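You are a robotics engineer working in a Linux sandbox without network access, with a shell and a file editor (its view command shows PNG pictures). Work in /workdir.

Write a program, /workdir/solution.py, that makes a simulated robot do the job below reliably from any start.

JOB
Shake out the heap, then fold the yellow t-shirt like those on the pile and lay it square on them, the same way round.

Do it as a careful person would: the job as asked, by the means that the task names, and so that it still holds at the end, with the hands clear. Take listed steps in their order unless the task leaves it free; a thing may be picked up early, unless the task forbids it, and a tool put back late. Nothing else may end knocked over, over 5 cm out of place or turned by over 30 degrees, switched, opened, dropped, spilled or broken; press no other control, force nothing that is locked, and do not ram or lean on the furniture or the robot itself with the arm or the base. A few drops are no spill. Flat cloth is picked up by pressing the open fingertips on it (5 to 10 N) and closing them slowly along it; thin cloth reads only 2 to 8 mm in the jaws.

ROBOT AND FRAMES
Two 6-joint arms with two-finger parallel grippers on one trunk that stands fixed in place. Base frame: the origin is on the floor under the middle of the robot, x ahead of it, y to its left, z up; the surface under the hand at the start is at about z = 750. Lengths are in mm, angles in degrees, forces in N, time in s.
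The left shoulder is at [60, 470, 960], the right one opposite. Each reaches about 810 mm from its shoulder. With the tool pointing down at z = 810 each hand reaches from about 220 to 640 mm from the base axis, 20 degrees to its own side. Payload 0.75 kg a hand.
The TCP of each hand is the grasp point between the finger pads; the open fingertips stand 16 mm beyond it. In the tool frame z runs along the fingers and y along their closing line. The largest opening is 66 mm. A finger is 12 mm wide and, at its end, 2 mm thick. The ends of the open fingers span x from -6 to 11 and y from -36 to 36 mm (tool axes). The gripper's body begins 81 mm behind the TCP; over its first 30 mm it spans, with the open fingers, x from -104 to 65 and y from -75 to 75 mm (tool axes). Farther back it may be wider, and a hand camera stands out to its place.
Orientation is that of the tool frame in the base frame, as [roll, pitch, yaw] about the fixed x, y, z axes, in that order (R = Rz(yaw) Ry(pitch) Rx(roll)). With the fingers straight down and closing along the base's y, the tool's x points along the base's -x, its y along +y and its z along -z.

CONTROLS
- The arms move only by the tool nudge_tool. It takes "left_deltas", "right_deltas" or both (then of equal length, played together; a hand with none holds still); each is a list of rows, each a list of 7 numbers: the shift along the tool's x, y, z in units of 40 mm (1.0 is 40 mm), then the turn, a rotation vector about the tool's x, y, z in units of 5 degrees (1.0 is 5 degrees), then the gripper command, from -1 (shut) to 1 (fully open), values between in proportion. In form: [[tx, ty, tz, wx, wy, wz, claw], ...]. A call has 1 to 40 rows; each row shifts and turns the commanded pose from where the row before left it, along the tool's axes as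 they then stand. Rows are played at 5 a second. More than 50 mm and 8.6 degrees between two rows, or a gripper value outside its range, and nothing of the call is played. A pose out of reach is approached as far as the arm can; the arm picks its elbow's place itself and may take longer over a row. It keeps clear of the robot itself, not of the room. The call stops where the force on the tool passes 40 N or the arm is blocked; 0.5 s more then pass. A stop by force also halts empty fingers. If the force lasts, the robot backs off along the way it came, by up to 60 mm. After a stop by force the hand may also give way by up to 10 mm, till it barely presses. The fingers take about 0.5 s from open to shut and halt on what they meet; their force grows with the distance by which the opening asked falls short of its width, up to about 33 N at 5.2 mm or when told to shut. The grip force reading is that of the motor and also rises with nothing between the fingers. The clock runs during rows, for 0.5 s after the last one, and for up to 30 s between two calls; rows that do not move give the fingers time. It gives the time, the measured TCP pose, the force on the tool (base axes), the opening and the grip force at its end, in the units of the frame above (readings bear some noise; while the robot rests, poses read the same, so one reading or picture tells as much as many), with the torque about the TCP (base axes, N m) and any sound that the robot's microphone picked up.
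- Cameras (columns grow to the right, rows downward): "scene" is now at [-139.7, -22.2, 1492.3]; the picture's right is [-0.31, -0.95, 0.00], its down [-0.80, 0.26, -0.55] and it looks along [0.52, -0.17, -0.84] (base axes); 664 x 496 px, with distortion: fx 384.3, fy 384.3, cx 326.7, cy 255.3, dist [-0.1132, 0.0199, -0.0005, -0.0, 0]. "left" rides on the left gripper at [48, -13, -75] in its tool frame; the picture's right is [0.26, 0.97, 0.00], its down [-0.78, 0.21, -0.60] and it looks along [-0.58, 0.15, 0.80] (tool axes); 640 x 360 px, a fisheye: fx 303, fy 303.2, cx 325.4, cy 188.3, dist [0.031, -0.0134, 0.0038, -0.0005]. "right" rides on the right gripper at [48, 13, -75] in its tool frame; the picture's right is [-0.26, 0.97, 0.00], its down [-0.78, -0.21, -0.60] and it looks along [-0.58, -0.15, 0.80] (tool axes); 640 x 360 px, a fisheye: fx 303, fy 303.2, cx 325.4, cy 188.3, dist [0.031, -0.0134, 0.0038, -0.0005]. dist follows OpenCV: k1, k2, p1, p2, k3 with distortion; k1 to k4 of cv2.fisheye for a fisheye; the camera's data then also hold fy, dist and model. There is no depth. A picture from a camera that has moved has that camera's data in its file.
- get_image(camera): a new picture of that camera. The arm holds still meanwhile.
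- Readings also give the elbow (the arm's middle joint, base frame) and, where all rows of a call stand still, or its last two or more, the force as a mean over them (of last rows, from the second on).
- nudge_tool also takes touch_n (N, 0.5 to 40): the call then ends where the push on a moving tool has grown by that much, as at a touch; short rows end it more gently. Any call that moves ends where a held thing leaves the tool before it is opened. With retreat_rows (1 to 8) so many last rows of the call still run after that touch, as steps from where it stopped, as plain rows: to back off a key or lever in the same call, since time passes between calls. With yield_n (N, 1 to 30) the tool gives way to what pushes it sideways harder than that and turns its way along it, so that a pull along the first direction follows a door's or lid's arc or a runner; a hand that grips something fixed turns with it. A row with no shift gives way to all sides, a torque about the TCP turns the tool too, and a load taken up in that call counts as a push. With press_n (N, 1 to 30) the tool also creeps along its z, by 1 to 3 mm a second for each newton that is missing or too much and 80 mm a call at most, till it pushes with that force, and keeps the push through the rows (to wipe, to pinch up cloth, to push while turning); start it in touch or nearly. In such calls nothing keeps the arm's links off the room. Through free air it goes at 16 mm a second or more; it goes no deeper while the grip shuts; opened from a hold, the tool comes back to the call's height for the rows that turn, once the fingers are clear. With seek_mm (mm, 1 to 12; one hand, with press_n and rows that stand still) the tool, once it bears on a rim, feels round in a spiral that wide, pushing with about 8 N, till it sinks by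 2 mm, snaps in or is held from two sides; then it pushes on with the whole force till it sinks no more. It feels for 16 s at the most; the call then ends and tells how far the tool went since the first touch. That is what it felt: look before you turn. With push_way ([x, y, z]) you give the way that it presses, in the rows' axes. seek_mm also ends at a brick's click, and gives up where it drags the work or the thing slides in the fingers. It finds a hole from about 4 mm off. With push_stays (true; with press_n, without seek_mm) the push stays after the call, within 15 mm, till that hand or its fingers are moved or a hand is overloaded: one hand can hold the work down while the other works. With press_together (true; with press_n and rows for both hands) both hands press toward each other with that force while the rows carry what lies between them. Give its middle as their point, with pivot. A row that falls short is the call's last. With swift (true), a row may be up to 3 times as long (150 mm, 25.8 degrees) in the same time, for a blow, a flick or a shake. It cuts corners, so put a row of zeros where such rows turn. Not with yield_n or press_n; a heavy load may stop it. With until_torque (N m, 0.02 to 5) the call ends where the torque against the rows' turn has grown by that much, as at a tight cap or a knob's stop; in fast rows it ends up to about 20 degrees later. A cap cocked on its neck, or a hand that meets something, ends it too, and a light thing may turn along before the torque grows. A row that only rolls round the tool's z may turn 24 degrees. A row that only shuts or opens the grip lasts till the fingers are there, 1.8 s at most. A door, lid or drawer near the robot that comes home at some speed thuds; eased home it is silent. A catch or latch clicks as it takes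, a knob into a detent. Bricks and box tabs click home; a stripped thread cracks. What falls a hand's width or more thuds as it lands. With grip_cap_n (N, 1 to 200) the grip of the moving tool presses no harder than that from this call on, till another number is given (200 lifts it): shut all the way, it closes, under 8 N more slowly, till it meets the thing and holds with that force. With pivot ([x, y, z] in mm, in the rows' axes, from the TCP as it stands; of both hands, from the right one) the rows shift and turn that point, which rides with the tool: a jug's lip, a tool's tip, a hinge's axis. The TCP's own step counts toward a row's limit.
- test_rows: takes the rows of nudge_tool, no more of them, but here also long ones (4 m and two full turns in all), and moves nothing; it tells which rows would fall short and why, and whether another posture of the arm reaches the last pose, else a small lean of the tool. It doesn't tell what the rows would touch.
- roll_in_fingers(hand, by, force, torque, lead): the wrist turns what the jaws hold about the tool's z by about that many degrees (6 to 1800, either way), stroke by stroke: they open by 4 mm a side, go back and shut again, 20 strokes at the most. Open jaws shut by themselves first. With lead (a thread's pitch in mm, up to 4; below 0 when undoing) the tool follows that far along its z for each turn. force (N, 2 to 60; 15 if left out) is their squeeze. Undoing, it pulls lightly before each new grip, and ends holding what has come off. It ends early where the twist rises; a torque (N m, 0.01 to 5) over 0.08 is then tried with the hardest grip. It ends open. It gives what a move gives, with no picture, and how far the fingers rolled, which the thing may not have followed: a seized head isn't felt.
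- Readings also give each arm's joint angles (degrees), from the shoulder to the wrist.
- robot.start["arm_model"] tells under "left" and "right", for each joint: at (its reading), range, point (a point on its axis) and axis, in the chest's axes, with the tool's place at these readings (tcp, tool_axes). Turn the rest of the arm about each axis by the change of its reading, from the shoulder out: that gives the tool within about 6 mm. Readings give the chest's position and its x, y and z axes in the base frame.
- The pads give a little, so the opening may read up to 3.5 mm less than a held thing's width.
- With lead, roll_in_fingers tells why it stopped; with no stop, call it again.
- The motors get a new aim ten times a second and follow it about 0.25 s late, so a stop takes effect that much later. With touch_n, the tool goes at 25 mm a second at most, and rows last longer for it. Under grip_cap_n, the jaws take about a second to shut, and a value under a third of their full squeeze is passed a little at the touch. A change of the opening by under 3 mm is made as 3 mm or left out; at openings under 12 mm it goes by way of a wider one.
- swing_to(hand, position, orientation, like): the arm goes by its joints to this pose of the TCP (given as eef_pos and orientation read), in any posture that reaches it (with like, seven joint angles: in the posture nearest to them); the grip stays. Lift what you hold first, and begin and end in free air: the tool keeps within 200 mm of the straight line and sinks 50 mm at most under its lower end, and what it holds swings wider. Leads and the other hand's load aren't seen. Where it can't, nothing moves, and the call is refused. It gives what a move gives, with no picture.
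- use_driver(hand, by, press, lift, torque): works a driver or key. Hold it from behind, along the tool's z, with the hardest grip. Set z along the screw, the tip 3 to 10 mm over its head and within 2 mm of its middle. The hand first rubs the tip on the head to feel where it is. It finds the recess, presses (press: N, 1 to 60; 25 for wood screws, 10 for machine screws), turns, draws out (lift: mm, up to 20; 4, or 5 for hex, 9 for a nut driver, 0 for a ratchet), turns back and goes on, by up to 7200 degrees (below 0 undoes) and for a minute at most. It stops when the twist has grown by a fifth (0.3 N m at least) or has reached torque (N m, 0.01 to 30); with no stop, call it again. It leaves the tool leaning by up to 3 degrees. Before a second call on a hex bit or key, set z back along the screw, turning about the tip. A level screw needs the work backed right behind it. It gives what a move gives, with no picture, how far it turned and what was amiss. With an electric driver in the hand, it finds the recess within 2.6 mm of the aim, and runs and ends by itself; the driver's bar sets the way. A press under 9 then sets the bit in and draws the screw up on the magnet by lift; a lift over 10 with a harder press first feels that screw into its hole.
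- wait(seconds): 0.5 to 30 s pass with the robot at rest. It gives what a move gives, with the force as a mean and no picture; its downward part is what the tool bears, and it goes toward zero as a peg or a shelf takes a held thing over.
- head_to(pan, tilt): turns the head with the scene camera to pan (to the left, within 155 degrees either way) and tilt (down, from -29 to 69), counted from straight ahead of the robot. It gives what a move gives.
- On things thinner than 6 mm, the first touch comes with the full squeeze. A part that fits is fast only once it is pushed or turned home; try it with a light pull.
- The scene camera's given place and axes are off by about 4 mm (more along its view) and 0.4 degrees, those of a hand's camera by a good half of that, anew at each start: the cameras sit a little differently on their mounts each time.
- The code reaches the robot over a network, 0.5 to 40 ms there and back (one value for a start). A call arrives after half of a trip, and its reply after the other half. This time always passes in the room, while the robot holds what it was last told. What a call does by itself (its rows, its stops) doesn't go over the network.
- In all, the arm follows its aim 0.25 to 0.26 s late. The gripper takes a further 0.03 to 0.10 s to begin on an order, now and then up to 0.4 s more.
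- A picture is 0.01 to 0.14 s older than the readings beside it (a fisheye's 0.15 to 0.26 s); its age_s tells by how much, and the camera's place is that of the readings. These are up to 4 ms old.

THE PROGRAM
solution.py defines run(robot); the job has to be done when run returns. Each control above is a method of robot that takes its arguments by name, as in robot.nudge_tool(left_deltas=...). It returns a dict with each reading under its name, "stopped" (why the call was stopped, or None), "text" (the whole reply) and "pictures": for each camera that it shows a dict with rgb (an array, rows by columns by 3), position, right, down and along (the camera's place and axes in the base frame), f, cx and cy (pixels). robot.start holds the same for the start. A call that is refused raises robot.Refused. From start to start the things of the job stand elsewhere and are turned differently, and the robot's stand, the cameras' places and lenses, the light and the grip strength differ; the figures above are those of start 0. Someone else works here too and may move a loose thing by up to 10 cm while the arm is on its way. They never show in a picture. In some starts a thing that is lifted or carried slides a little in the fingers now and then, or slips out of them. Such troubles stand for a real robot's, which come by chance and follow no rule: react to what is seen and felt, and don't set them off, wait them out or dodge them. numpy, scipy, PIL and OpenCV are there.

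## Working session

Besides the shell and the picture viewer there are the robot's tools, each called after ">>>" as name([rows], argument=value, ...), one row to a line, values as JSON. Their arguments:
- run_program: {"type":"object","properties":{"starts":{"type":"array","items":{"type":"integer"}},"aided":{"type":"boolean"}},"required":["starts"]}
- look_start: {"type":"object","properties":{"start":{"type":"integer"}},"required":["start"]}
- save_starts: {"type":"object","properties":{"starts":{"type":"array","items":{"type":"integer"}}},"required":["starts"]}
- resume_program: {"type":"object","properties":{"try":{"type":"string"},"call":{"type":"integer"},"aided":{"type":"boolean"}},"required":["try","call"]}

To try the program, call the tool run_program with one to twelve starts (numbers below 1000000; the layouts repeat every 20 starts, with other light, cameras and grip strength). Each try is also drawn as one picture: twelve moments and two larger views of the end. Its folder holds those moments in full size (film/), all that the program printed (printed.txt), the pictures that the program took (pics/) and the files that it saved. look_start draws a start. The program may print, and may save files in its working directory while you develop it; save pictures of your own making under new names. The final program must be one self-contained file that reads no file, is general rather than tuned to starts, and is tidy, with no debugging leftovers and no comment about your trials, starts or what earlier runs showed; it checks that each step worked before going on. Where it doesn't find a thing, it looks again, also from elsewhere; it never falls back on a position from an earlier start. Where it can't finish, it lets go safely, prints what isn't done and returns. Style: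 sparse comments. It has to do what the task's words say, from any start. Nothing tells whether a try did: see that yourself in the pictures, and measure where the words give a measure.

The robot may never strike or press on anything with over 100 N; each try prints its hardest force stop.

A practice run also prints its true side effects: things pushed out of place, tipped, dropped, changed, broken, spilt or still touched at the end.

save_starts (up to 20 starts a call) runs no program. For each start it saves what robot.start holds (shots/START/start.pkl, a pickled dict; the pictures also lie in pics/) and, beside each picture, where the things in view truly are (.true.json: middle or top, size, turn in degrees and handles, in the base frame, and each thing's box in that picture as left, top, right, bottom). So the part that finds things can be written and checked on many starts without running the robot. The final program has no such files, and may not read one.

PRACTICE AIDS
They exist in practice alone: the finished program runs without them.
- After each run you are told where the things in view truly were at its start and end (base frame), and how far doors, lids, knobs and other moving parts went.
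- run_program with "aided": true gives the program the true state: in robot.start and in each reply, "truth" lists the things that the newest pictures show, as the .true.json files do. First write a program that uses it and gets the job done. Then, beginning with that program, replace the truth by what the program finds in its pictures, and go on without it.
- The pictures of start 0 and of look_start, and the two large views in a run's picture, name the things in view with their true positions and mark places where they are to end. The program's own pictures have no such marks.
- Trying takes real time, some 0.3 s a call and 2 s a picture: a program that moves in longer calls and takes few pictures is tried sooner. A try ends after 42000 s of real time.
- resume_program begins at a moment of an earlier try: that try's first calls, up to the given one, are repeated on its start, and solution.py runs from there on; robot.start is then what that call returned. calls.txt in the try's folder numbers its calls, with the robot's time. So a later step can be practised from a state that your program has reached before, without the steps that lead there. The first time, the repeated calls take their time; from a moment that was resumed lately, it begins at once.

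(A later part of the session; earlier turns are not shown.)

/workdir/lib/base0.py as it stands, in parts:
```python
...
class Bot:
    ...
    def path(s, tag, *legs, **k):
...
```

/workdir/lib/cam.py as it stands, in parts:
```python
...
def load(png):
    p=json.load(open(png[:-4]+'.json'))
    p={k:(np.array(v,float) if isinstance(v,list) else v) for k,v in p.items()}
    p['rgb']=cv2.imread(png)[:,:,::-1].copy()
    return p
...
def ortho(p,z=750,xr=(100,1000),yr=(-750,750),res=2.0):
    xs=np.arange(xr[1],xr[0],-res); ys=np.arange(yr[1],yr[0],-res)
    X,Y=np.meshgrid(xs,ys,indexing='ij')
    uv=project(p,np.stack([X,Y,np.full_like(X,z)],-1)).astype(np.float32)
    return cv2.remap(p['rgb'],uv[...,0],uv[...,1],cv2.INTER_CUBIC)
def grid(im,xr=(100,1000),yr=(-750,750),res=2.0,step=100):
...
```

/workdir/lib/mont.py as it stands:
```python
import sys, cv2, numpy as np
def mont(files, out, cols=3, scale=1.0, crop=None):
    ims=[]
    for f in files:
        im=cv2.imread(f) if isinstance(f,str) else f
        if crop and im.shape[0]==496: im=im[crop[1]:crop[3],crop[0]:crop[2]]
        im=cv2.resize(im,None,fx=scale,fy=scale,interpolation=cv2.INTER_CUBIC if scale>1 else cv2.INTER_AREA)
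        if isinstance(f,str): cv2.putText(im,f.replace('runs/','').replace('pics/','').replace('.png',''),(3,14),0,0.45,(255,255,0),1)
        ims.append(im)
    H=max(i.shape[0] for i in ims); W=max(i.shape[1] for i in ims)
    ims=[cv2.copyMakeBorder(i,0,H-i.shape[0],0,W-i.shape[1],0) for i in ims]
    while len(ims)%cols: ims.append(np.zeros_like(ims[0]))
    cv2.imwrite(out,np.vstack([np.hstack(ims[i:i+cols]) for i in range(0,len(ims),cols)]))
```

>>> run_program(starts=[0,1,3,4,7,11,14,19], aided=true)

```text
start 0: the program ran to its end; ended at 44 s after 50 calls; force stops 0; side effects: none; picture: runs/005_start0/film.png
truly, at the start (base frame, mm): t-shirt middle [338.0, -33.0, 780.0], its own corners (two of the hem, then the upper outer ends) [[312.0, -38.0, 762.0], [333.0, -50.0, 751.0], [383.0, -129.0, 751.0], [327.0, 71.0, 766.0]], the middle of its top edge [391.0, -21.0, 752.0], 22% lying open; folded t-shirt middle [400.0, -419.0, 793.0], turned -99.0 degrees; folded t-shirt middle [401.0, -425.0, 772.0], turned -100.0 degrees; shirt board middle [400.0, -417.0, 756.0], turned -99.0 degrees
truly, at the end (base frame, mm): t-shirt middle [469.0, 86.0, 755.0], its own corners (two of the hem, then the upper outer ends) [[717.0, 168.0, 752.0], [639.0, -115.0, 752.0], [337.0, -81.0, 751.0], [389.0, 248.0, 751.0]], the middle of its top edge [281.0, 147.0, 752.0], 91% lying open; folded t-shirt middle [400.0, -419.0, 793.0], turned -99.0 degrees; folded t-shirt middle [401.0, -425.0, 772.0], turned -100.0 degrees; shirt board middle [400.0, -417.0, 756.0], turned -99.0 degrees
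  244. 1228.] err [ 2. -4. -2.] [-0.3  0.6 -0.5] F [5.9, -5.2, 5.7] w 3.7 11.6
    r [ 372.  -11. 1221.] err [ 1.  6. -9.] [-1.   0.7  0.4] F [8.4, 13.4, 10.1] w 4.0 10.7
    T [[444, 238, 1234], [364, -21, 1223], [385, -42, 888], [470, 284, 914]] [391.0, 152.0, 832.0] 0.14 1257.0
#23 nudge_tool stretch dt 15 02:34 clock 32.7 stop None
    l [ 444.  251. 1227.] err [ -1. -11.  -3.] [-0.9  1.  -1.6] F [5.3, -7.2, 3.5] w 3.8 12.1
    r [ 365.  -23. 1221.] err [-2.  8. -9.] [-0.8  0.6  0.8] F [7.9, 13.4, 9.1] w 4.0 10.6
    T [[445, 246, 1233], [357, -33, 1223], [368, -41, 889], [457, 272, 908]] [376.0, 147.0, 837.0] 0.13 1256.0
#24 nudge_tool shake dt 61 02:35 clock 35.5 stop None
    l [ 437.  257. 1239.] err [-7.  0. -1.] [-1.2  0.6 -1.1] F [-5.5, 0.5, -6.4] w 3.8 12.0
    r [ 371.  -22. 1236.] err [ 3.  4. -4.] [0.  0.2 0.6] F [-5.4, -6.0, -9.2] w 4.0 10.5
    T [[437, 252, 1245], [364, -32, 1238], [381, -47, 905], [450, 259, 919]] [381.0, 143.0, 850.0] 0.12 1268.0
#25 get_image hangB dt 2 02:35 clock None stop None
    T [[437, 252, 1245], [364, -32, 1238], [380, -47, 905], [449, 260, 918]] [381.0, 143.0, 850.0] 0.12 1268.0
#26 nudge_tool layB dt 98 02:36 clock 40.0 stop None
    l [694. 154. 776.] err [ -8. -18.   1.] [-0.7  0.8 -1.3] F [-15.7, 5.8, 2.8] w 3.7 11.5
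    r [ 618. -105.  775.] err [-9.  6. -0.] [0.3 0.9 0.8] F [-11.5, -4.9, 1.4] w 4.0 10.5
    T [[698, 155, 781], [609, -113, 779], [337, -81, 752], [389, 248, 751]] [281.0, 147.0, 752.0] 0.88 805.0
#27 get_image laid dt 1 02:36 clock None stop None
    T [[698, 155, 781], [609, -113, 779], [337, -81, 752], [389, 248, 751]] [281.0, 147.0, 752.0] 0.88 804.0
#28 nudge_tool open dt 39 02:37 clock 42.7 stop None
    l [673. 178. 861.] err [ -4.  -5. -25.] [ 0.3  2.2 -0.4] F [0.5, -0.9, -4.4] w 39.7 0.0
    r [ 598. -124.  867.] err [ -8.   1. -22.] [-0.6  1.9  0.2] F [0.0, 1.2, -4.7] w 40.0 0.1
    T [[717, 168, 752], [639, -115, 752], [337, -81, 751], [389, 248, 751]] [281.0, 147.0, 752.0] 0.91 784.0
#29 nudge_tool park dt 4 02:37 clock 44.2 stop None
    l [ 291.  492. 1027.] err [11. -8. -3.] [-1.5 -0.4  0.2] F [3.3, 0.4, 2.6] w 45.8 0.1
    r [ 288. -493. 1025.] err [ 8.  7. -5.] [ 1.  -0.1 -0.3] F [3.1, -1.2, 3.3] w 46.1 0.1
    T [[717, 168, 752], [639, -115, 752], [337, -81, 751], [389, 248, 751]] [281.0, 147.0, 752.0] 0.91 784.0
#30 get_image afterB dt 1 02:37 clock None stop None
    T [[717, 168, 752], [639, -115, 752], [337, -81, 751], [389, 248, 751]] [281.0, 147.0, 752.0] 0.91 784.0

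start 1: the program ran to its end; ended at 46 s after 30 calls; force stops 0; side effects: none; picture: runs/005_start1/film.png
truly, at the start (base frame, mm): t-shirt middle [488.0, -6.0, 780.0], its own corners (two of the hem, then the upper outer ends) [[462.0, -9.0, 762.0], [482.0, -23.0, 751.0], [527.0, -105.0, 751.0], [484.0, 98.0, 766.0]], the middle of its top edge [542.0, 2.0, 752.0], 22% lying open; folded t-shirt middle [458.0, -376.0, 793.0], turned -65.0 degrees; folded t-shirt middle [459.0, -378.0, 772.0], turned -66.0 degrees; shirt board middle [457.0, -375.0, 756.0], turned -65.0 degrees
truly, at the end (base frame, mm): t-shirt middle [460.0, 78.0, 755.0], its own corners (two of the hem, then the upper outer ends) [[718.0, 167.0, 756.0], [631.0, -137.0, 753.0], [327.0, -87.0, 751.0], [410.0, 250.0, 751.0]], the middle of its top edge [272.0, 137.0, 752.0], 93% lying open; folded t-shirt middle [458.0, -376.0, 793.0], turned -65.0 degrees; folded t-shirt middle [459.0, -378.0, 772.0], turned -66.0 degrees; shirt board middle [457.0, -375.0, 756.0], turned -65.0 degrees
. 1229.] err [-1. -5. -1.] [-0.5  1.  -0.6] F [4.8, -6.1, 5.0] w 2.4 33.5
    r [ 364.  -23. 1223.] err [-3.  6. -7.] [-0.8  0.1  0.4] F [7.8, 11.9, 9.7] w 2.6 32.8
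    T [[446, 255, 1235], [365, -31, 1216], [387, -39, 875], [450, 260, 888]] [399.0, 144.0, 823.0] 0.13 1246.0
#23 nudge_tool stretch dt 12 02:33 clock 34.8 stop None
    l [ 443.  262. 1228.] err [ -5. -12.  -2.] [-1.1  1.1 -1.8] F [6.1, -9.2, 6.3] w 2.4 32.8
    r [ 358.  -34. 1223.] err [-6.  9. -7.] [-1.   0.3  0.9] F [7.2, 15.3, 9.2] w 2.6 33.2
    T [[446, 262, 1235], [359, -41, 1217], [366, -46, 880], [449, 253, 890]] [398.0, 139.0, 828.0] 0.13 1245.0
#24 nudge_tool shake dt 57 02:34 clock 37.5 stop None
    l [ 439.  267. 1236.] err [-8. -1. -4.] [-1.4  0.6 -1.6] F [-6.4, 0.7, -6.1] w 2.4 33.1
    r [ 356.  -33. 1233.] err [-9.  4. -7.] [-0.4 -0.1  0.5] F [-4.0, -4.8, -9.8] w 2.6 33.0
    T [[442, 267, 1243], [357, -40, 1227], [376, -53, 892], [452, 263, 899]] [396.0, 138.0, 838.0] 0.12 1254.0
#25 get_image hangB dt 3 02:34 clock None stop None
    T [[442, 267, 1243], [357, -40, 1227], [374, -53, 892], [450, 265, 898]] [395.0, 138.0, 838.0] 0.12 1254.0
#26 nudge_tool layB dt 96 02:36 clock 42.1 stop None
    l [692. 167. 773.] err [-14. -15.  -2.] [-0.6  0.8 -1.4] F [-16.8, 6.1, 2.7] w 2.4 33.5
    r [ 619. -118.  774.] err [-6.  4. -1.] [-0.1  0.2  0.9] F [-12.1, -6.0, 1.3] w 2.6 33.4
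    T [[697, 167, 780], [615, -123, 770], [327, -87, 751], [408, 251, 751]] [272.0, 137.0, 752.0] 0.91 792.0
#27 get_image laid dt 2 02:36 clock None stop None
    T [[697, 167, 780], [615, -123, 770], [327, -87, 751], [408, 251, 751]] [272.0, 137.0, 752.0] 0.91 792.0
#28 nudge_tool open dt 31 02:36 clock 44.3 stop None
    l [676. 196. 866.] err [ -5.   2. -21.] [ 0.2  2.  -0.1] F [-0.1, -1.0, -5.0] w 39.4 0.0
    r [ 599. -138.  869.] err [ -4.  -2. -20.] [-0.7  1.7 -0.3] F [-0.4, -0.7, -5.4] w 39.6 0.0
    T [[718, 167, 756], [631, -137, 753], [327, -87, 751], [410, 250, 751]] [272.0, 137.0, 752.0] 0.93 781.0
#29 nudge_tool park dt 4 02:36 clock 46.2 stop None
    l [ 287.  495. 1032.] err [ 7. -5.  2.] [-1.3 -0.4 -0.1] F [5.9, -0.2, 2.5] w 46.3 0.1
    r [ 284. -499. 1032.] err [4. 1. 2.] [ 1.1 -0.4  0. ] F [6.1, 0.4, 3.5] w 46.8 0.1
    T [[718, 167, 756], [631, -137, 753], [327, -87, 751], [410, 250, 751]] [272.0, 137.0, 752.0] 0.93 781.0
#30 get_image afterB dt 1 02:36 clock None stop None
    T [[718, 167, 756], [631, -137, 753], [327, -87, 751], [410, 250, 751]] [272.0, 137.0, 752.0] 0.93 781.0

start 3: the program ran to its end; ended at 47 s after 30 calls; force stops 0; side effects: none; picture: runs/005_start3/film.png
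truly, at the start (base frame, mm): t-shirt middle [410.0, -9.0, 780.0], its own corners (two of the hem, then the upper outer ends) [[392.0, -28.0, 762.0], [416.0, -27.0, 751.0], [502.0, -63.0, 751.0], [343.0, 70.0, 766.0]], the middle of its top edge [448.0, 31.0, 752.0], 21% lying open; folded t-shirt middle [420.0, -435.0, 793.0], turned -60.0 degrees; folded t-shirt middle [420.0, -437.0, 772.0], turned -62.0 degrees; shirt board middle [419.0, -434.0, 756.0], turned -61.0 degrees
truly, at the end (base frame, mm): t-shirt middle [472.0, 63.0, 755.0], its own corners (two of the hem, then the upper outer ends) [[713.0, 166.0, 760.0], [641.0, -106.0, 752.0], [338.0, -113.0, 751.0], [393.0, 244.0, 751.0]], the middle of its top edge [288.0, 119.0, 752.0], 90% lying open; folded t-shirt middle [420.0, -435.0, 793.0], turned -60.0 degrees; folded t-shirt middle [420.0, -437.0, 772.0], turned -62.0 degrees; shirt board middle [419.0, -434.0, 756.0], turned -61.0 degrees
 1226.] err [-2. -6. -4.] [-0.8  0.9 -1. ] F [6.2, -6.1, 5.7] w 3.3 4.2
    r [ 375.  -14. 1222.] err [ 4.  4. -8.] [-0.9  0.7  0.3] F [9.6, 14.6, 9.3] w 5.2 23.2
    T [[436, 247, 1244], [373, -18, 1219], [378, -66, 899], [432, 260, 896]] [392.0, 121.0, 846.0] 0.13 1253.0
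#23 nudge_tool stretch dt 18 02:34 clock 34.9 stop None
    l [ 438.  246. 1227.] err [ -8. -18.  -3.] [-1.3  0.9 -2.7] F [4.7, -10.0, 6.1] w 3.7 5.5
    r [ 367.  -23. 1220.] err [  0.  10. -10.] [-0.5  0.6  0.8] F [9.9, 17.0, 8.6] w 5.2 22.7
    T [[434, 251, 1245], [365, -27, 1217], [342, -64, 898], [422, 240, 896]] [389.0, 121.0, 852.0] 0.13 1253.0
#24 nudge_tool shake dt 59 02:35 clock 37.8 stop None
    l [ 434.  249. 1235.] err [-10.  -5.  -5.] [-1.4  0.4 -1.9] F [-5.9, -0.6, -8.0] w 3.7 5.1
    r [ 369.  -22. 1237.] err [-0.  1. -3.] [-0.   0.2  0.9] F [-4.5, -4.7, -10.0] w 5.2 23.0
    T [[429, 253, 1253], [367, -26, 1234], [366, -72, 915], [424, 242, 905]] [383.0, 115.0, 863.0] 0.13 1261.0
#25 get_image hangB dt 2 02:35 clock None stop None
    T [[429, 253, 1253], [367, -26, 1234], [365, -72, 915], [424, 243, 905]] [384.0, 115.0, 863.0] 0.13 1262.0
#26 nudge_tool layB dt 92 02:37 clock 42.4 stop None
    l [688. 154. 772.] err [-14. -15.  -3.] [-0.4  1.1 -1.2] F [-15.7, 5.3, 1.8] w 3.0 4.0
    r [622. -98. 778.] err [-6. 11.  3.] [0.1 0.6 1. ] F [-12.1, -5.4, 2.4] w 5.2 23.2
    T [[687, 157, 791], [621, -103, 775], [332, -111, 751], [393, 244, 751]] [288.0, 119.0, 752.0] 0.86 798.0
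#27 get_image laid dt 1 02:37 clock None stop None
    T [[687, 157, 791], [621, -103, 775], [332, -111, 751], [393, 244, 751]] [288.0, 119.0, 752.0] 0.86 798.0
#28 nudge_tool open dt 31 02:37 clock 44.6 stop None
    l [672. 180. 864.] err [ -5.  -1. -23.] [ 0.3  2.2 -0.1] F [1.2, -0.5, -4.7] w 39.2 0.1
    r [ 601. -123.  869.] err [ -5.  -1. -19.] [-0.7  1.7  0.2] F [0.8, 0.5, -3.3] w 40.0 0.1
    T [[713, 166, 760], [641, -106, 752], [338, -113, 751], [393, 244, 751]] [288.0, 119.0, 752.0] 0.9 776.0
#29 nudge_tool park dt 5 02:37 clock 46.5 stop None
    l [ 285.  500. 1028.] err [ 5. -0. -2.] [-1.1 -0.1  0.2] F [6.6, -0.6, 2.3] w 46.2 0.0
    r [ 278. -502. 1035.] err [-2. -2.  5.] [ 1.  -0.3  0. ] F [5.5, 0.3, 2.5] w 46.2 0.2
    T [[713, 166, 760], [641, -106, 752], [338, -113, 751], [393, 244, 751]] [288.0, 119.0, 752.0] 0.9 776.0
#30 get_image afterB dt 1 02:38 clock None stop None
    T [[713, 166, 760], [641, -106, 752], [338, -113, 751], [393, 244, 751]] [288.0, 119.0, 752.0] 0.9 776.0

start 4: the program ran to its end; ended at 45 s after 29 calls; force stops 0; side effects: none; picture: runs/005_start4/film.png
truly, at the start (base frame, mm): t-shirt middle [422.0, 59.0, 780.0], its own corners (two of the hem, then the upper outer ends) [[399.0, 47.0, 762.0], [423.0, 40.0, 751.0], [493.0, -21.0, 751.0], [383.0, 155.0, 766.0]], the middle of its top edge [471.0, 85.0, 752.0], 22% lying open; folded t-shirt middle [456.0, -353.0, 793.0], turned -64.0 degrees; folded t-shirt middle [456.0, -356.0, 772.0], turned -65.0 degrees; shirt board middle [455.0, -352.0, 756.0], turned -65.0 degrees
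truly, at the end (base frame, mm): t-shirt middle [476.0, 86.0, 755.0], its own corners (two of the hem, then the upper outer ends) [[723.0, 161.0, 752.0], [653.0, -110.0, 760.0], [351.0, -68.0, 751.0], [402.0, 304.0, 755.0]], the middle of its top edge [288.0, 139.0, 753.0], 90% lying open; folded t-shirt middle [456.0, -353.0, 793.0], turned -64.0 degrees; folded t-shirt middle [456.0, -356.0, 772.0], turned -65.0 degrees; shirt board middle [455.0, -352.0, 756.0], turned -65.0 degrees
1221.] err [-1. -4. -9.] [ 0.1  1.2 -0.6] F [-0.9, -0.9, -5.1] w 3.6 10.8
    r [ 372.   -9. 1228.] err [-1. -1. -2.] [-0.4 -0.1  0. ] F [-5.2, -10.6, -9.1] w 3.6 10.9
    T [[446, 231, 1228], [371, -15, 1238], [370, -53, 893], [418, 305, 896]] [396.0, 134.0, 835.0] 0.17 1250.0
#22 nudge_tool stretch dt 16 02:33 clock 34.1 stop None
    l [ 441.  243. 1225.] err [ -3. -10.  -5.] [-0.2  1.  -1.4] F [2.2, -5.1, 0.1] w 3.6 11.2
    r [ 368.  -15. 1221.] err [-2.  8. -9.] [-0.7  0.2  0.5] F [8.6, 13.0, 9.0] w 3.6 10.3
    T [[448, 240, 1232], [367, -21, 1230], [379, -34, 888], [427, 313, 899]] [409.0, 146.0, 838.0] 0.14 1253.0
#23 nudge_tool shake dt 58 02:34 clock 37.0 stop None
    l [ 435.  244. 1237.] err [-7. -5. -3.] [-0.6  0.4 -1.1] F [-7.6, -0.2, -7.0] w 3.6 10.0
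    r [ 367.  -16. 1236.] err [-3.  2. -4.] [-0.1 -0.3  0.1] F [-5.9, -8.1, -9.5] w 3.6 10.4
    T [[443, 240, 1244], [366, -22, 1245], [376, -42, 903], [440, 276, 908]] [400.0, 143.0, 850.0] 0.14 1265.0
#24 get_image hangB dt 3 02:34 clock None stop None
    T [[443, 240, 1244], [366, -22, 1246], [373, -41, 903], [436, 277, 908]] [399.0, 143.0, 851.0] 0.14 1266.0
#25 nudge_tool layB dt 102 02:36 clock 41.7 stop None
    l [693. 153. 774.] err [ -8. -10.  -1.] [-0.1  0.8 -1. ] F [-18.8, 8.1, 2.3] w 3.6 10.2
    r [625. -98. 777.] err [-5.  6.  2.] [-0.1  0.4  0.8] F [-13.7, -8.1, 3.2] w 3.6 10.3
    T [[699, 145, 779], [628, -105, 786], [351, -67, 751], [402, 304, 755]] [288.0, 139.0, 753.0] 0.88 802.0
#26 get_image laid dt 2 02:36 clock None stop None
    T [[699, 145, 779], [628, -105, 786], [351, -68, 751], [402, 304, 755]] [288.0, 139.0, 753.0] 0.88 802.0
#27 nudge_tool open dt 24 02:36 clock 43.3 stop None
    l [669. 173. 864.] err [ -6.  -2. -22.] [ 0.6  2.  -0.2] F [-0.1, -0.3, -4.4] w 39.6 0.0
    r [ 604. -116.  869.] err [ -5.   1. -19.] [-0.9  1.6  0.3] F [0.8, 0.0, -4.7] w 39.6 0.1
    T [[723, 161, 752], [653, -110, 760], [351, -68, 751], [402, 304, 755]] [288.0, 139.0, 753.0] 0.9 787.0
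#28 nudge_tool park dt 3 02:36 clock 44.8 stop None
    l [ 283.  501. 1029.] err [ 3.  1. -1.] [-0.8 -0.8  0.4] F [3.2, 1.1, 3.3] w 46.6 0.0
    r [ 284. -498. 1028.] err [ 4.  2. -2.] [ 1.  -0.6 -0.3] F [4.3, -0.4, 3.1] w 46.6 0.0
    T [[723, 161, 752], [653, -110, 760], [351, -68, 751], [402, 304, 755]] [288.0, 139.0, 753.0] 0.9 787.0
#29 get_image afterB dt 1 02:36 clock None stop None
    T [[723, 161, 752], [653, -110, 760], [351, -68, 751], [402, 304, 755]] [288.0, 139.0, 753.0] 0.9 787.0

start 7: the program ran to its end; ended at 47 s after 30 calls; force stops 0; side effects: none; picture: runs/005_start7/film.png
truly, at the start (base frame, mm): t-shirt middle [362.0, -95.0, 780.0], its own corners (two of the hem, then the upper outer ends) [[336.0, -97.0, 762.0], [355.0, -112.0, 751.0], [397.0, -195.0, 751.0], [362.0, 9.0, 766.0]], the middle of its top edge [417.0, -89.0, 752.0], 22% lying open; folded t-shirt middle [371.0, -383.0, 793.0], turned -73.0 degrees; folded t-shirt middle [373.0, -379.0, 772.0], turned -74.0 degrees; shirt board middle [371.0, -382.0, 756.0], turned -74.0 degrees
truly, at the end (base frame, mm): t-shirt middle [470.0, 79.0, 755.0], its own corners (two of the hem, then the upper outer ends) [[721.0, 174.0, 752.0], [637.0, -107.0, 760.0], [350.0, -84.0, 751.0], [392.0, 261.0, 751.0]], the middle of its top edge [281.0, 133.0, 752.0], 90% lying open; folded t-shirt middle [371.0, -383.0, 793.0], turned -73.0 degrees; folded t-shirt middle [373.0, -379.0, 772.0], turned -74.0 degrees; shirt board middle [371.0, -382.0, 756.0], turned -74.0 degrees
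8. 1225.] err [-1. -1. -5.] [-0.5  0.9 -0.4] F [4.2, -3.5, 1.0] w 2.2 25.3
    r [ 371.  -10. 1221.] err [ 1.  8. -9.] [-0.6  0.7  0.3] F [6.8, 14.6, 10.2] w 4.0 32.2
    T [[445, 250, 1233], [366, -17, 1218], [371, -61, 889], [443, 285, 892]] [392.0, 132.0, 831.0] 0.15 1244.0
#23 nudge_tool stretch dt 18 02:36 clock 35.6 stop None
    l [ 441.  254. 1227.] err [ -5. -10.  -3.] [-0.7  0.9 -1.7] F [5.5, -8.4, 6.4] w 2.2 25.4
    r [ 364.  -22. 1220.] err [ -2.  11. -10.] [-0.7  0.9  0.9] F [8.3, 16.3, 8.7] w 4.0 31.8
    T [[445, 256, 1235], [359, -29, 1216], [355, -51, 887], [434, 267, 893]] [374.0, 132.0, 838.0] 0.13 1245.0
#24 nudge_tool shake dt 51 02:37 clock 38.4 stop None
    l [ 436.  254. 1238.] err [-8. -4. -2.] [-1.2  0.8 -0.9] F [-5.8, -0.8, -6.9] w 2.2 24.7
    r [ 365.  -22. 1237.] err [-3.  4. -3.] [-0.   0.2  0.5] F [-4.7, -6.0, -9.0] w 4.0 32.4
    T [[440, 255, 1247], [359, -29, 1233], [372, -60, 905], [441, 252, 906]] [368.0, 131.0, 852.0] 0.13 1257.0
#25 get_image hangB dt 3 02:37 clock None stop None
    T [[440, 255, 1247], [359, -29, 1233], [370, -60, 904], [439, 256, 906]] [367.0, 130.0, 852.0] 0.13 1258.0
#26 nudge_tool layB dt 80 02:38 clock 43.0 stop None
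    l [694. 158. 774.] err [ -9. -14.  -1.] [-0.4  1.1 -1.1] F [-15.7, 6.3, 2.5] w 2.2 25.2
    r [ 621. -102.  775.] err [-6. 10. -0.] [0.2 0.5 1.2] F [-12.5, -6.2, 1.6] w 4.0 32.1
    T [[704, 163, 783], [610, -107, 775], [349, -83, 751], [392, 261, 751]] [281.0, 133.0, 752.0] 0.87 794.0
#27 get_image laid dt 2 02:38 clock None stop None
    T [[704, 163, 783], [610, -106, 775], [349, -83, 751], [392, 261, 751]] [281.0, 133.0, 752.0] 0.87 794.0
#28 nudge_tool open dt 34 02:39 clock 45.8 stop None
    l [672. 182. 867.] err [ -6.  -2. -20.] [ 0.2  1.9 -0.2] F [1.5, -1.1, -4.7] w 39.4 0.0
    r [ 602. -125.  868.] err [ -4.   0. -20.] [-0.6  2.  -0.1] F [0.4, 0.3, -3.8] w 40.0 0.2
    T [[721, 174, 752], [637, -107, 760], [350, -84, 751], [392, 261, 751]] [281.0, 133.0, 752.0] 0.9 790.0
#29 nudge_tool park dt 2 02:39 clock 47.2 stop None
    l [ 283.  497. 1028.] err [ 3. -3. -2.] [-1.5 -0.9  0.5] F [4.1, 1.3, 2.7] w 46.2 0.0
    r [ 282. -496. 1028.] err [ 2.  4. -2.] [ 1.1 -0.5 -0.4] F [3.3, -1.4, 3.5] w 46.2 0.0
    T [[721, 174, 752], [637, -107, 760], [350, -84, 751], [392, 261, 751]] [281.0, 133.0, 752.0] 0.9 790.0
#30 get_image afterB dt 1 02:39 clock None stop None
    T [[721, 174, 752], [637, -107, 760], [350, -84, 751], [392, 261, 751]] [281.0, 133.0, 752.0] 0.9 790.0

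start 11: the program ran to its end; ended at 51 s after 31 calls; force stops 0; side effects: none; picture: runs/005_start11/film.png
truly, at the start (base frame, mm): t-shirt middle [330.0, 48.0, 780.0], its own corners (two of the hem, then the upper outer ends) [[306.0, 37.0, 762.0], [329.0, 30.0, 751.0], [395.0, -36.0, 751.0], [296.0, 146.0, 766.0]], the middle of its top edge [380.0, 71.0, 752.0], 22% lying open; folded t-shirt middle [424.0, -392.0, 793.0], turned -80.0 degrees; folded t-shirt middle [427.0, -385.0, 772.0], turned -81.0 degrees; shirt board middle [423.0, -391.0, 756.0], turned -80.0 degrees
truly, at the end (base frame, mm): t-shirt middle [466.0, 91.0, 754.0], its own corners (two of the hem, then the upper outer ends) [[711.0, 202.0, 754.0], [660.0, -80.0, 763.0], [322.0, -114.0, 759.0], [404.0, 251.0, 751.0]], the middle of its top edge [276.0, 138.0, 752.0], 93% lying open; folded t-shirt middle [424.0, -392.0, 793.0], turned -80.0 degrees; folded t-shirt middle [427.0, -385.0, 772.0], turned -81.0 degrees; shirt board middle [423.0, -391.0, 756.0], turned -80.0 degrees
 1225.] err [ 0. -4. -5.] [-0.1  1.3 -0.7] F [2.9, -3.9, -0.1] w 2.2 22.2
    r [ 362.  -24. 1226.] err [-5.  7. -4.] [-0.9  0.3  0.5] F [7.7, 12.1, 8.5] w 3.0 26.0
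    T [[446, 261, 1232], [366, -32, 1219], [391, -59, 892], [460, 268, 878]] [405.0, 135.0, 823.0] 0.13 1242.0
#24 nudge_tool stretch dt 14 02:35 clock 41.0 stop None
    l [ 444.  265. 1227.] err [ -5. -12.  -3.] [-1.1  1.1 -1.9] F [5.8, -7.4, 7.2] w 2.2 22.2
    r [ 357.  -36. 1223.] err [-6. 10. -7.] [-0.4  0.4  0.8] F [7.3, 15.9, 8.2] w 3.0 25.8
    T [[445, 267, 1234], [361, -44, 1216], [361, -59, 893], [431, 283, 880]] [413.0, 135.0, 829.0] 0.14 1244.0
#25 nudge_tool shake dt 49 02:36 clock 43.7 stop None
    l [ 440.  266. 1235.] err [-8. -5. -5.] [-1.1  0.8 -1.3] F [-7.1, -0.9, -6.9] w 2.2 22.0
    r [ 361.  -35. 1232.] err [-3.  5. -8.] [ 0.  -0.1  0.7] F [-5.4, -3.7, -9.5] w 3.0 25.7
    T [[440, 268, 1243], [365, -42, 1225], [388, -65, 903], [451, 270, 890]] [412.0, 133.0, 836.0] 0.12 1252.0
#26 get_image hangB dt 2 02:36 clock None stop None
    T [[440, 268, 1243], [365, -42, 1225], [387, -65, 903], [450, 271, 890]] [412.0, 133.0, 836.0] 0.12 1253.0
#27 nudge_tool layB dt 77 02:37 clock 48.3 stop None
    l [697. 173. 772.] err [-10. -12.  -3.] [-0.2  1.2 -0.9] F [-17.7, 6.5, 3.4] w 2.2 21.9
    r [ 622. -115.  777.] err [-2. 10.  2.] [0.2 0.5 0.8] F [-11.5, -5.3, 2.3] w 3.0 25.7
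    T [[700, 178, 779], [618, -119, 771], [307, -110, 759], [404, 250, 751]] [275.0, 139.0, 752.0] 0.93 790.0
#28 get_image laid dt 1 02:37 clock None stop None
    T [[700, 178, 779], [618, -119, 771], [307, -110, 759], [404, 250, 751]] [275.0, 139.0, 752.0] 0.93 790.0
#29 nudge_tool open dt 15 02:38 clock 49.8 stop None
    l [679. 197. 865.] err [ -2.   1. -21.] [ 0.6  2.2 -0.1] F [0.7, 0.0, -3.9] w 39.2 0.0
    r [ 600. -136.  873.] err [ -2.   2. -15.] [-0.6  1.5  0.1] F [-0.3, 1.5, -4.2] w 40.0 0.0
    T [[711, 202, 754], [660, -80, 763], [322, -114, 759], [404, 251, 751]] [276.0, 138.0, 752.0] 0.93 773.0
#30 nudge_tool park dt 3 02:38 clock 51.3 stop None
    l [ 284.  494. 1022.] err [ 4. -6. -8.] [-1.1 -0.6  0.1] F [3.9, 2.1, 4.0] w 46.2 0.0
    r [ 287. -498. 1027.] err [ 7.  2. -3.] [ 1.2 -0.6 -0.1] F [4.6, -1.4, 3.5] w 45.9 0.1
    T [[711, 202, 754], [660, -80, 763], [322, -114, 759], [404, 251, 751]] [276.0, 138.0, 752.0] 0.93 773.0
#31 get_image afterB dt 1 02:38 clock None stop None
    T [[711, 202, 754], [660, -80, 763], [322, -114, 759], [404, 251, 751]] [276.0, 138.0, 752.0] 0.93 773.0

start 14: the program ran to its end; ended at 53 s after 30 calls; force stops 0; side effects: none; picture: runs/005_start14/film.png
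truly, at the start (base frame, mm): t-shirt middle [444.0, -133.0, 780.0], its own corners (two of the hem, then the upper outer ends) [[420.0, -144.0, 762.0], [443.0, -152.0, 751.0], [511.0, -215.0, 751.0], [408.0, -36.0, 766.0]], the middle of its top edge [493.0, -109.0, 752.0], 22% lying open; folded t-shirt middle [383.0, -439.0, 793.0], turned -80.0 degrees; folded t-shirt middle [386.0, -432.0, 772.0], turned -81.0 degrees; shirt board middle [382.0, -438.0, 756.0], turned -80.0 degrees
truly, at the end (base frame, mm): t-shirt middle [471.0, 56.0, 756.0], its own corners (two of the hem, then the upper outer ends) [[703.0, 144.0, 761.0], [630.0, -99.0, 752.0], [351.0, -91.0, 757.0], [382.0, 212.0, 751.0]], the middle of its top edge [289.0, 113.0, 752.0], 85% lying open; folded t-shirt middle [383.0, -439.0, 793.0], turned -80.0 degrees; folded t-shirt middle [386.0, -432.0, 772.0], turned -81.0 degrees; shirt board middle [382.0, -438.0, 756.0], turned -80.0 degrees
 [ 440.  239. 1228.] err [-1. -5. -2.] [-0.5  0.8 -0.9] F [6.0, -6.0, 6.2] w 2.9 4.1
    r [ 373.   -3. 1219.] err [  1.  10. -11.] [-1.5  0.4  0.3] F [8.8, 14.7, 9.2] w 4.3 32.9
    T [[445, 235, 1226], [372, -1, 1210], [360, -61, 917], [455, 229, 891]] [404.0, 117.0, 845.0] 0.15 1249.0
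#23 nudge_tool stretch dt 16 02:37 clock 41.3 stop None
    l [ 441.  245. 1228.] err [ -4. -14.  -2.] [-1.2  1.2 -2. ] F [2.9, -7.7, 2.8] w 3.0 4.9
    r [ 365.  -14. 1217.] err [ -2.  14. -13.] [-1.4  0.6  1.1] F [9.8, 18.5, 8.7] w 4.3 33.2
    T [[445, 241, 1226], [364, -12, 1207], [329, -49, 913], [434, 228, 890]] [398.0, 120.0, 852.0] 0.14 1247.0
#24 nudge_tool shake dt 41 02:38 clock 44.0 stop None
    l [ 435.  244. 1234.] err [-7. -5. -6.] [-1.4  0.5 -1.5] F [-7.4, -2.1, -7.1] w 3.0 5.1
    r [ 365.  -16. 1233.] err [-5.  3. -7.] [-0.6  0.2  0.5] F [-5.0, -5.2, -10.0] w 4.3 33.3
    T [[440, 240, 1232], [364, -13, 1224], [349, -57, 929], [424, 202, 897]] [379.0, 108.0, 863.0] 0.13 1257.0
#25 get_image hangB dt 2 02:38 clock None stop None
    T [[440, 240, 1232], [364, -13, 1224], [349, -57, 929], [424, 202, 897]] [379.0, 108.0, 863.0] 0.13 1257.0
#26 nudge_tool layB dt 65 02:39 clock 48.8 stop None
    l [690. 150. 775.] err [-11. -14.   0.] [-0.7  0.8 -0.8] F [-17.6, 6.6, 3.2] w 2.9 4.4
    r [623. -96. 770.] err [-6.  8. -5.] [-0.7  0.4  0.9] F [-11.7, -5.6, 2.9] w 4.3 33.7
    T [[691, 143, 773], [621, -98, 761], [351, -91, 758], [382, 212, 751]] [289.0, 113.0, 752.0] 0.84 795.0
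#27 get_image laid dt 1 02:39 clock None stop None
    T [[691, 143, 773], [621, -98, 761], [351, -91, 758], [382, 212, 751]] [289.0, 113.0, 752.0] 0.84 795.0
#28 nudge_tool open dt 28 02:39 clock 51.6 stop None
    l [666. 178. 869.] err [-10.   2. -18.] [0.2 2.3 0.3] F [3.0, -2.8, -3.3] w 39.8 0.1
    r [ 603. -120.  868.] err [ -5.  -3. -21.] [-1.8  2.  -0.1] F [0.9, 0.7, -4.8] w 39.4 0.0
    T [[703, 144, 761], [630, -99, 752], [351, -91, 757], [382, 212, 751]] [289.0, 113.0, 752.0] 0.85 784.0
#29 nudge_tool park dt 3 02:40 clock 53.1 stop None
    l [ 278.  499. 1030.] err [-2. -1. -0.] [-1.3 -0.6  0.3] F [4.1, 1.3, 3.1] w 45.8 0.1
    r [ 284. -500. 1030.] err [4. 0. 0.] [ 0.2 -0.6 -0.3] F [3.7, 0.0, 2.9] w 46.2 0.1
    T [[703, 144, 761], [630, -99, 752], [351, -91, 757], [382, 212, 751]] [289.0, 113.0, 752.0] 0.85 784.0
#30 get_image afterB dt 1 02:40 clock None stop None
    T [[703, 144, 761], [630, -99, 752], [351, -91, 757], [382, 212, 751]] [289.0, 113.0, 752.0] 0.85 784.0

start 19: the program ran to its end; ended at 57 s after 29 calls; force stops 0; side effects: none; picture: runs/005_start19/film.png
truly, at the start (base frame, mm): t-shirt middle [450.0, -186.0, 780.0], its own corners (two of the hem, then the upper outer ends) [[423.0, -186.0, 762.0], [441.0, -203.0, 751.0], [472.0, -290.0, 751.0], [462.0, -83.0, 766.0]], the middle of its top edge [504.0, -188.0, 752.0], 22% lying open; folded t-shirt middle [401.0, -467.0, 793.0], turned -90.0 degrees; folded t-shirt middle [403.0, -467.0, 772.0], turned -91.0 degrees; shirt board middle [401.0, -466.0, 756.0], turned -91.0 degrees
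truly, at the end (base frame, mm): t-shirt middle [472.0, 64.0, 754.0], its own corners (two of the hem, then the upper outer ends) [[708.0, 147.0, 760.0], [638.0, -115.0, 752.0], [330.0, -78.0, 757.0], [406.0, 231.0, 751.0]], the middle of its top edge [284.0, 120.0, 756.0], 91% lying open; folded t-shirt middle [401.0, -467.0, 793.0], turned -90.0 degrees; folded t-shirt middle [403.0, -467.0, 772.0], turned -91.0 degrees; shirt board middle [401.0, -466.0, 756.0], turned -91.0 degrees
236. 1222.] err [-0.  1. -8.] [-0.   1.8 -0.4] F [-1.2, -1.5, -6.4] w 3.7 4.6
    r [ 371.   -3. 1228.] err [-3.  2. -2.] [-0.8 -0.1  0.1] F [-6.8, -10.3, -10.3] w 3.7 32.7
    T [[437, 238, 1226], [364, -6, 1237], [335, -68, 918], [453, 256, 880]] [404.0, 97.0, 840.0] 0.14 1263.0
#22 nudge_tool stretch dt 10 02:38 clock 46.4 stop None
    l [ 439.  244. 1228.] err [-3. -6. -2.] [-0.4  0.9 -1.5] F [6.6, -7.5, 7.3] w 3.8 5.5
    r [ 368.   -9. 1220.] err [ -2.  10. -10.] [-1.3  0.4  0.6] F [9.0, 14.2, 9.3] w 3.7 33.1
    T [[439, 246, 1232], [361, -12, 1230], [357, -46, 908], [443, 278, 890]] [398.0, 120.0, 842.0] 0.12 1255.0
#23 nudge_tool shake dt 38 02:39 clock 49.1 stop None
    l [ 437.  244. 1239.] err [-4. -2. -1.] [-1.   0.8 -1. ] F [-7.2, 0.2, -7.2] w 3.8 5.1
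    r [ 368.   -7. 1234.] err [-4.  8. -6.] [-0.4  0.1  0.5] F [-7.2, -7.3, -8.7] w 3.7 32.9
    T [[437, 246, 1244], [360, -11, 1244], [342, -59, 924], [443, 243, 896]] [383.0, 120.0, 854.0] 0.13 1267.0
#24 get_image hangB dt 2 02:39 clock None stop None
    T [[437, 246, 1244], [360, -11, 1244], [342, -58, 923], [441, 243, 896]] [383.0, 120.0, 854.0] 0.13 1267.0
#25 nudge_tool layB dt 59 02:40 clock 53.9 stop None
    l [691. 149. 770.] err [ -9. -12.  -5.] [-0.2  1.1 -0.9] F [-18.6, 7.9, 2.6] w 3.7 4.9
    r [625. -95. 776.] err [-5.  6.  1.] [-0.3  0.2  1. ] F [-12.9, -8.0, 2.2] w 3.7 33.6
    T [[689, 147, 775], [624, -101, 786], [330, -78, 758], [406, 231, 751]] [284.0, 120.0, 756.0] 0.88 803.0
#26 get_image laid dt 2 02:40 clock None stop None
    T [[690, 147, 775], [624, -101, 786], [330, -78, 758], [406, 231, 751]] [284.0, 120.0, 756.0] 0.88 803.0
#27 nudge_tool open dt 16 02:40 clock 55.5 stop None
    l [668. 171. 862.] err [ -6.  -3. -24.] [ 0.3  2.5 -0.1] F [-0.8, -0.6, -4.7] w 39.7 0.0
    r [ 606. -113.  869.] err [ -3.   1. -19.] [-1.1  1.7  0.2] F [1.6, 0.7, -3.5] w 39.7 0.0
    T [[708, 147, 760], [638, -115, 752], [330, -78, 757], [406, 231, 751]] [284.0, 120.0, 756.0] 0.91 776.0
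#28 nudge_tool park dt 2 02:40 clock 57.0 stop None
    l [ 276.  498. 1023.] err [-4. -2. -7.] [-1.3 -0.4 -0. ] F [5.5, 0.0, 3.4] w 44.9 0.0
    r [ 288. -492. 1025.] err [ 8.  8. -5.] [ 0.8 -0.3 -0.1] F [5.4, 0.4, 2.2] w 45.7 0.0
    T [[708, 147, 760], [638, -115, 752], [330, -78, 757], [406, 231, 751]] [284.0, 120.0, 756.0] 0.91 776.0
#29 get_image afterB dt 1 02:40 clock None stop None
    T [[708, 147, 760], [638, -115, 752], [330, -78, 757], [406, 231, 751]] [284.0, 120.0, 756.0] 0.91 776.0
```

```bash
cd /workdir; grep -E "PROBE|TEXT" -h runs/005_start*/printed.txt | cut -c1-260 | sort | uniq -c | head -40; python3 - <<'E'
import sys,glob; sys.path.insert(0,'lib')
from cam import *
from mont import mont
A=[];B=[]
for s in [0,1,3,4,7,11,14,19]:
    f=sorted(glob.glob(f'runs/005_start{s}/pics/*scene.png'))
    for L,i in ((A,3),(B,6)):
        xr,yr=(190,790),(-250,400)
        im=grid(ortho(load(f[i]),z=755,xr=xr,yr=yr,res=1.4),xr,yr,1.4)[:,:,::-1].copy(); cv2.putText(im,str(s),(40,50),0,0.9,(255,0,0),2)
        L.append(im)
mont(A+B,'tmp/o.png',4)
E
```

```text
      1 PROBE -45 20 170 200 left hand would fall short: row 2 (row 2: the arm would meet the robot's body; short by 87.0 mm and 0.0 degrees; no clear posture reaches the last pose from here)
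      1 PROBE -45 20 200 200 left hand would fall short: row 2 (row 2: the arm would meet the robot's body; short by 82.0 mm and 0.0 degrees; no clear posture reaches the last pose from here)
      1 PROBE -45 20 230 200 left hand would fall short: row 2 (row 2: the arm would meet the robot's body; short by 42.0 mm and 0.0 degrees; no clear posture reaches the last pose from here; it does with the tool turned by [-20.0, 20.0, -11.0] degrees about the base 
      1 PROBE -45 20 260 200 every row is in reach
      1 PROBE -90 0 170 200 left hand would fall short: row 2 (row 2: the arm would meet the robot's body; short by 82.0 mm and 0.0 degrees; no clear posture reaches the last pose from here)
      1 PROBE -90 0 200 200 left hand would fall short: row 2 (row 2: the arm would meet the robot's body; short by 74.0 mm and 0.0 degrees; no clear posture reaches the last pose from here)
      1 PROBE -90 0 230 200 every row is in reach
      1 PROBE -90 0 260 200 every row is in reach
      1 PROBE -90 30 170 0 left hand would fall short: row 2 (row 2: the arm would meet the robot's body; short by 80.0 mm and 0.0 degrees; no clear posture reaches the last pose from here)
      1 PROBE -90 30 200 0 left hand would fall short: row 2 (row 2: the arm would meet the robot's body; short by 77.0 mm and 0.0 degrees; no clear posture reaches the last pose from here)
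      1 PROBE -90 30 230 0 left hand would fall short: row 2 (row 2: the arm would meet the robot's body; short by 8.0 mm and 0.0 degrees; no clear posture reaches the last pose from here; it does with the tool turned by [0.0, 13.0, -8.0] degrees about the base axes)
      1 PROBE -90 30 260 0 every row is in reach
      1 PROBE 0 0 170 200 left hand would fall short: row 2 (row 2: the arm would meet the robot's body; short by 83.0 mm and 0.0 degrees; no clear posture reaches the last pose from here)
      1 PROBE 0 0 200 200 left hand would fall short: row 2 (row 2: the arm would meet the robot's body; short by 20.0 mm and 0.0 degrees; no clear posture reaches the last pose from here; it does with the tool turned by [-11.0, 11.0, 0.0] degrees about the base axes)
      1 PROBE 0 0 230 200 every row is in reach
      1 PROBE 0 0 260 200 every row is in reach
      1 PROBE 180 0 170 300 left hand would fall short: row 2 (row 2: the arm would meet the robot's body; short by 82.0 mm and 0.0 degrees; no clear posture reaches the last pose from here)
      1 PROBE 180 0 200 300 every row is in reach
      1 PROBE 180 0 230 300 every row is in reach
      1 PROBE 180 0 260 300 every row is in reach
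```

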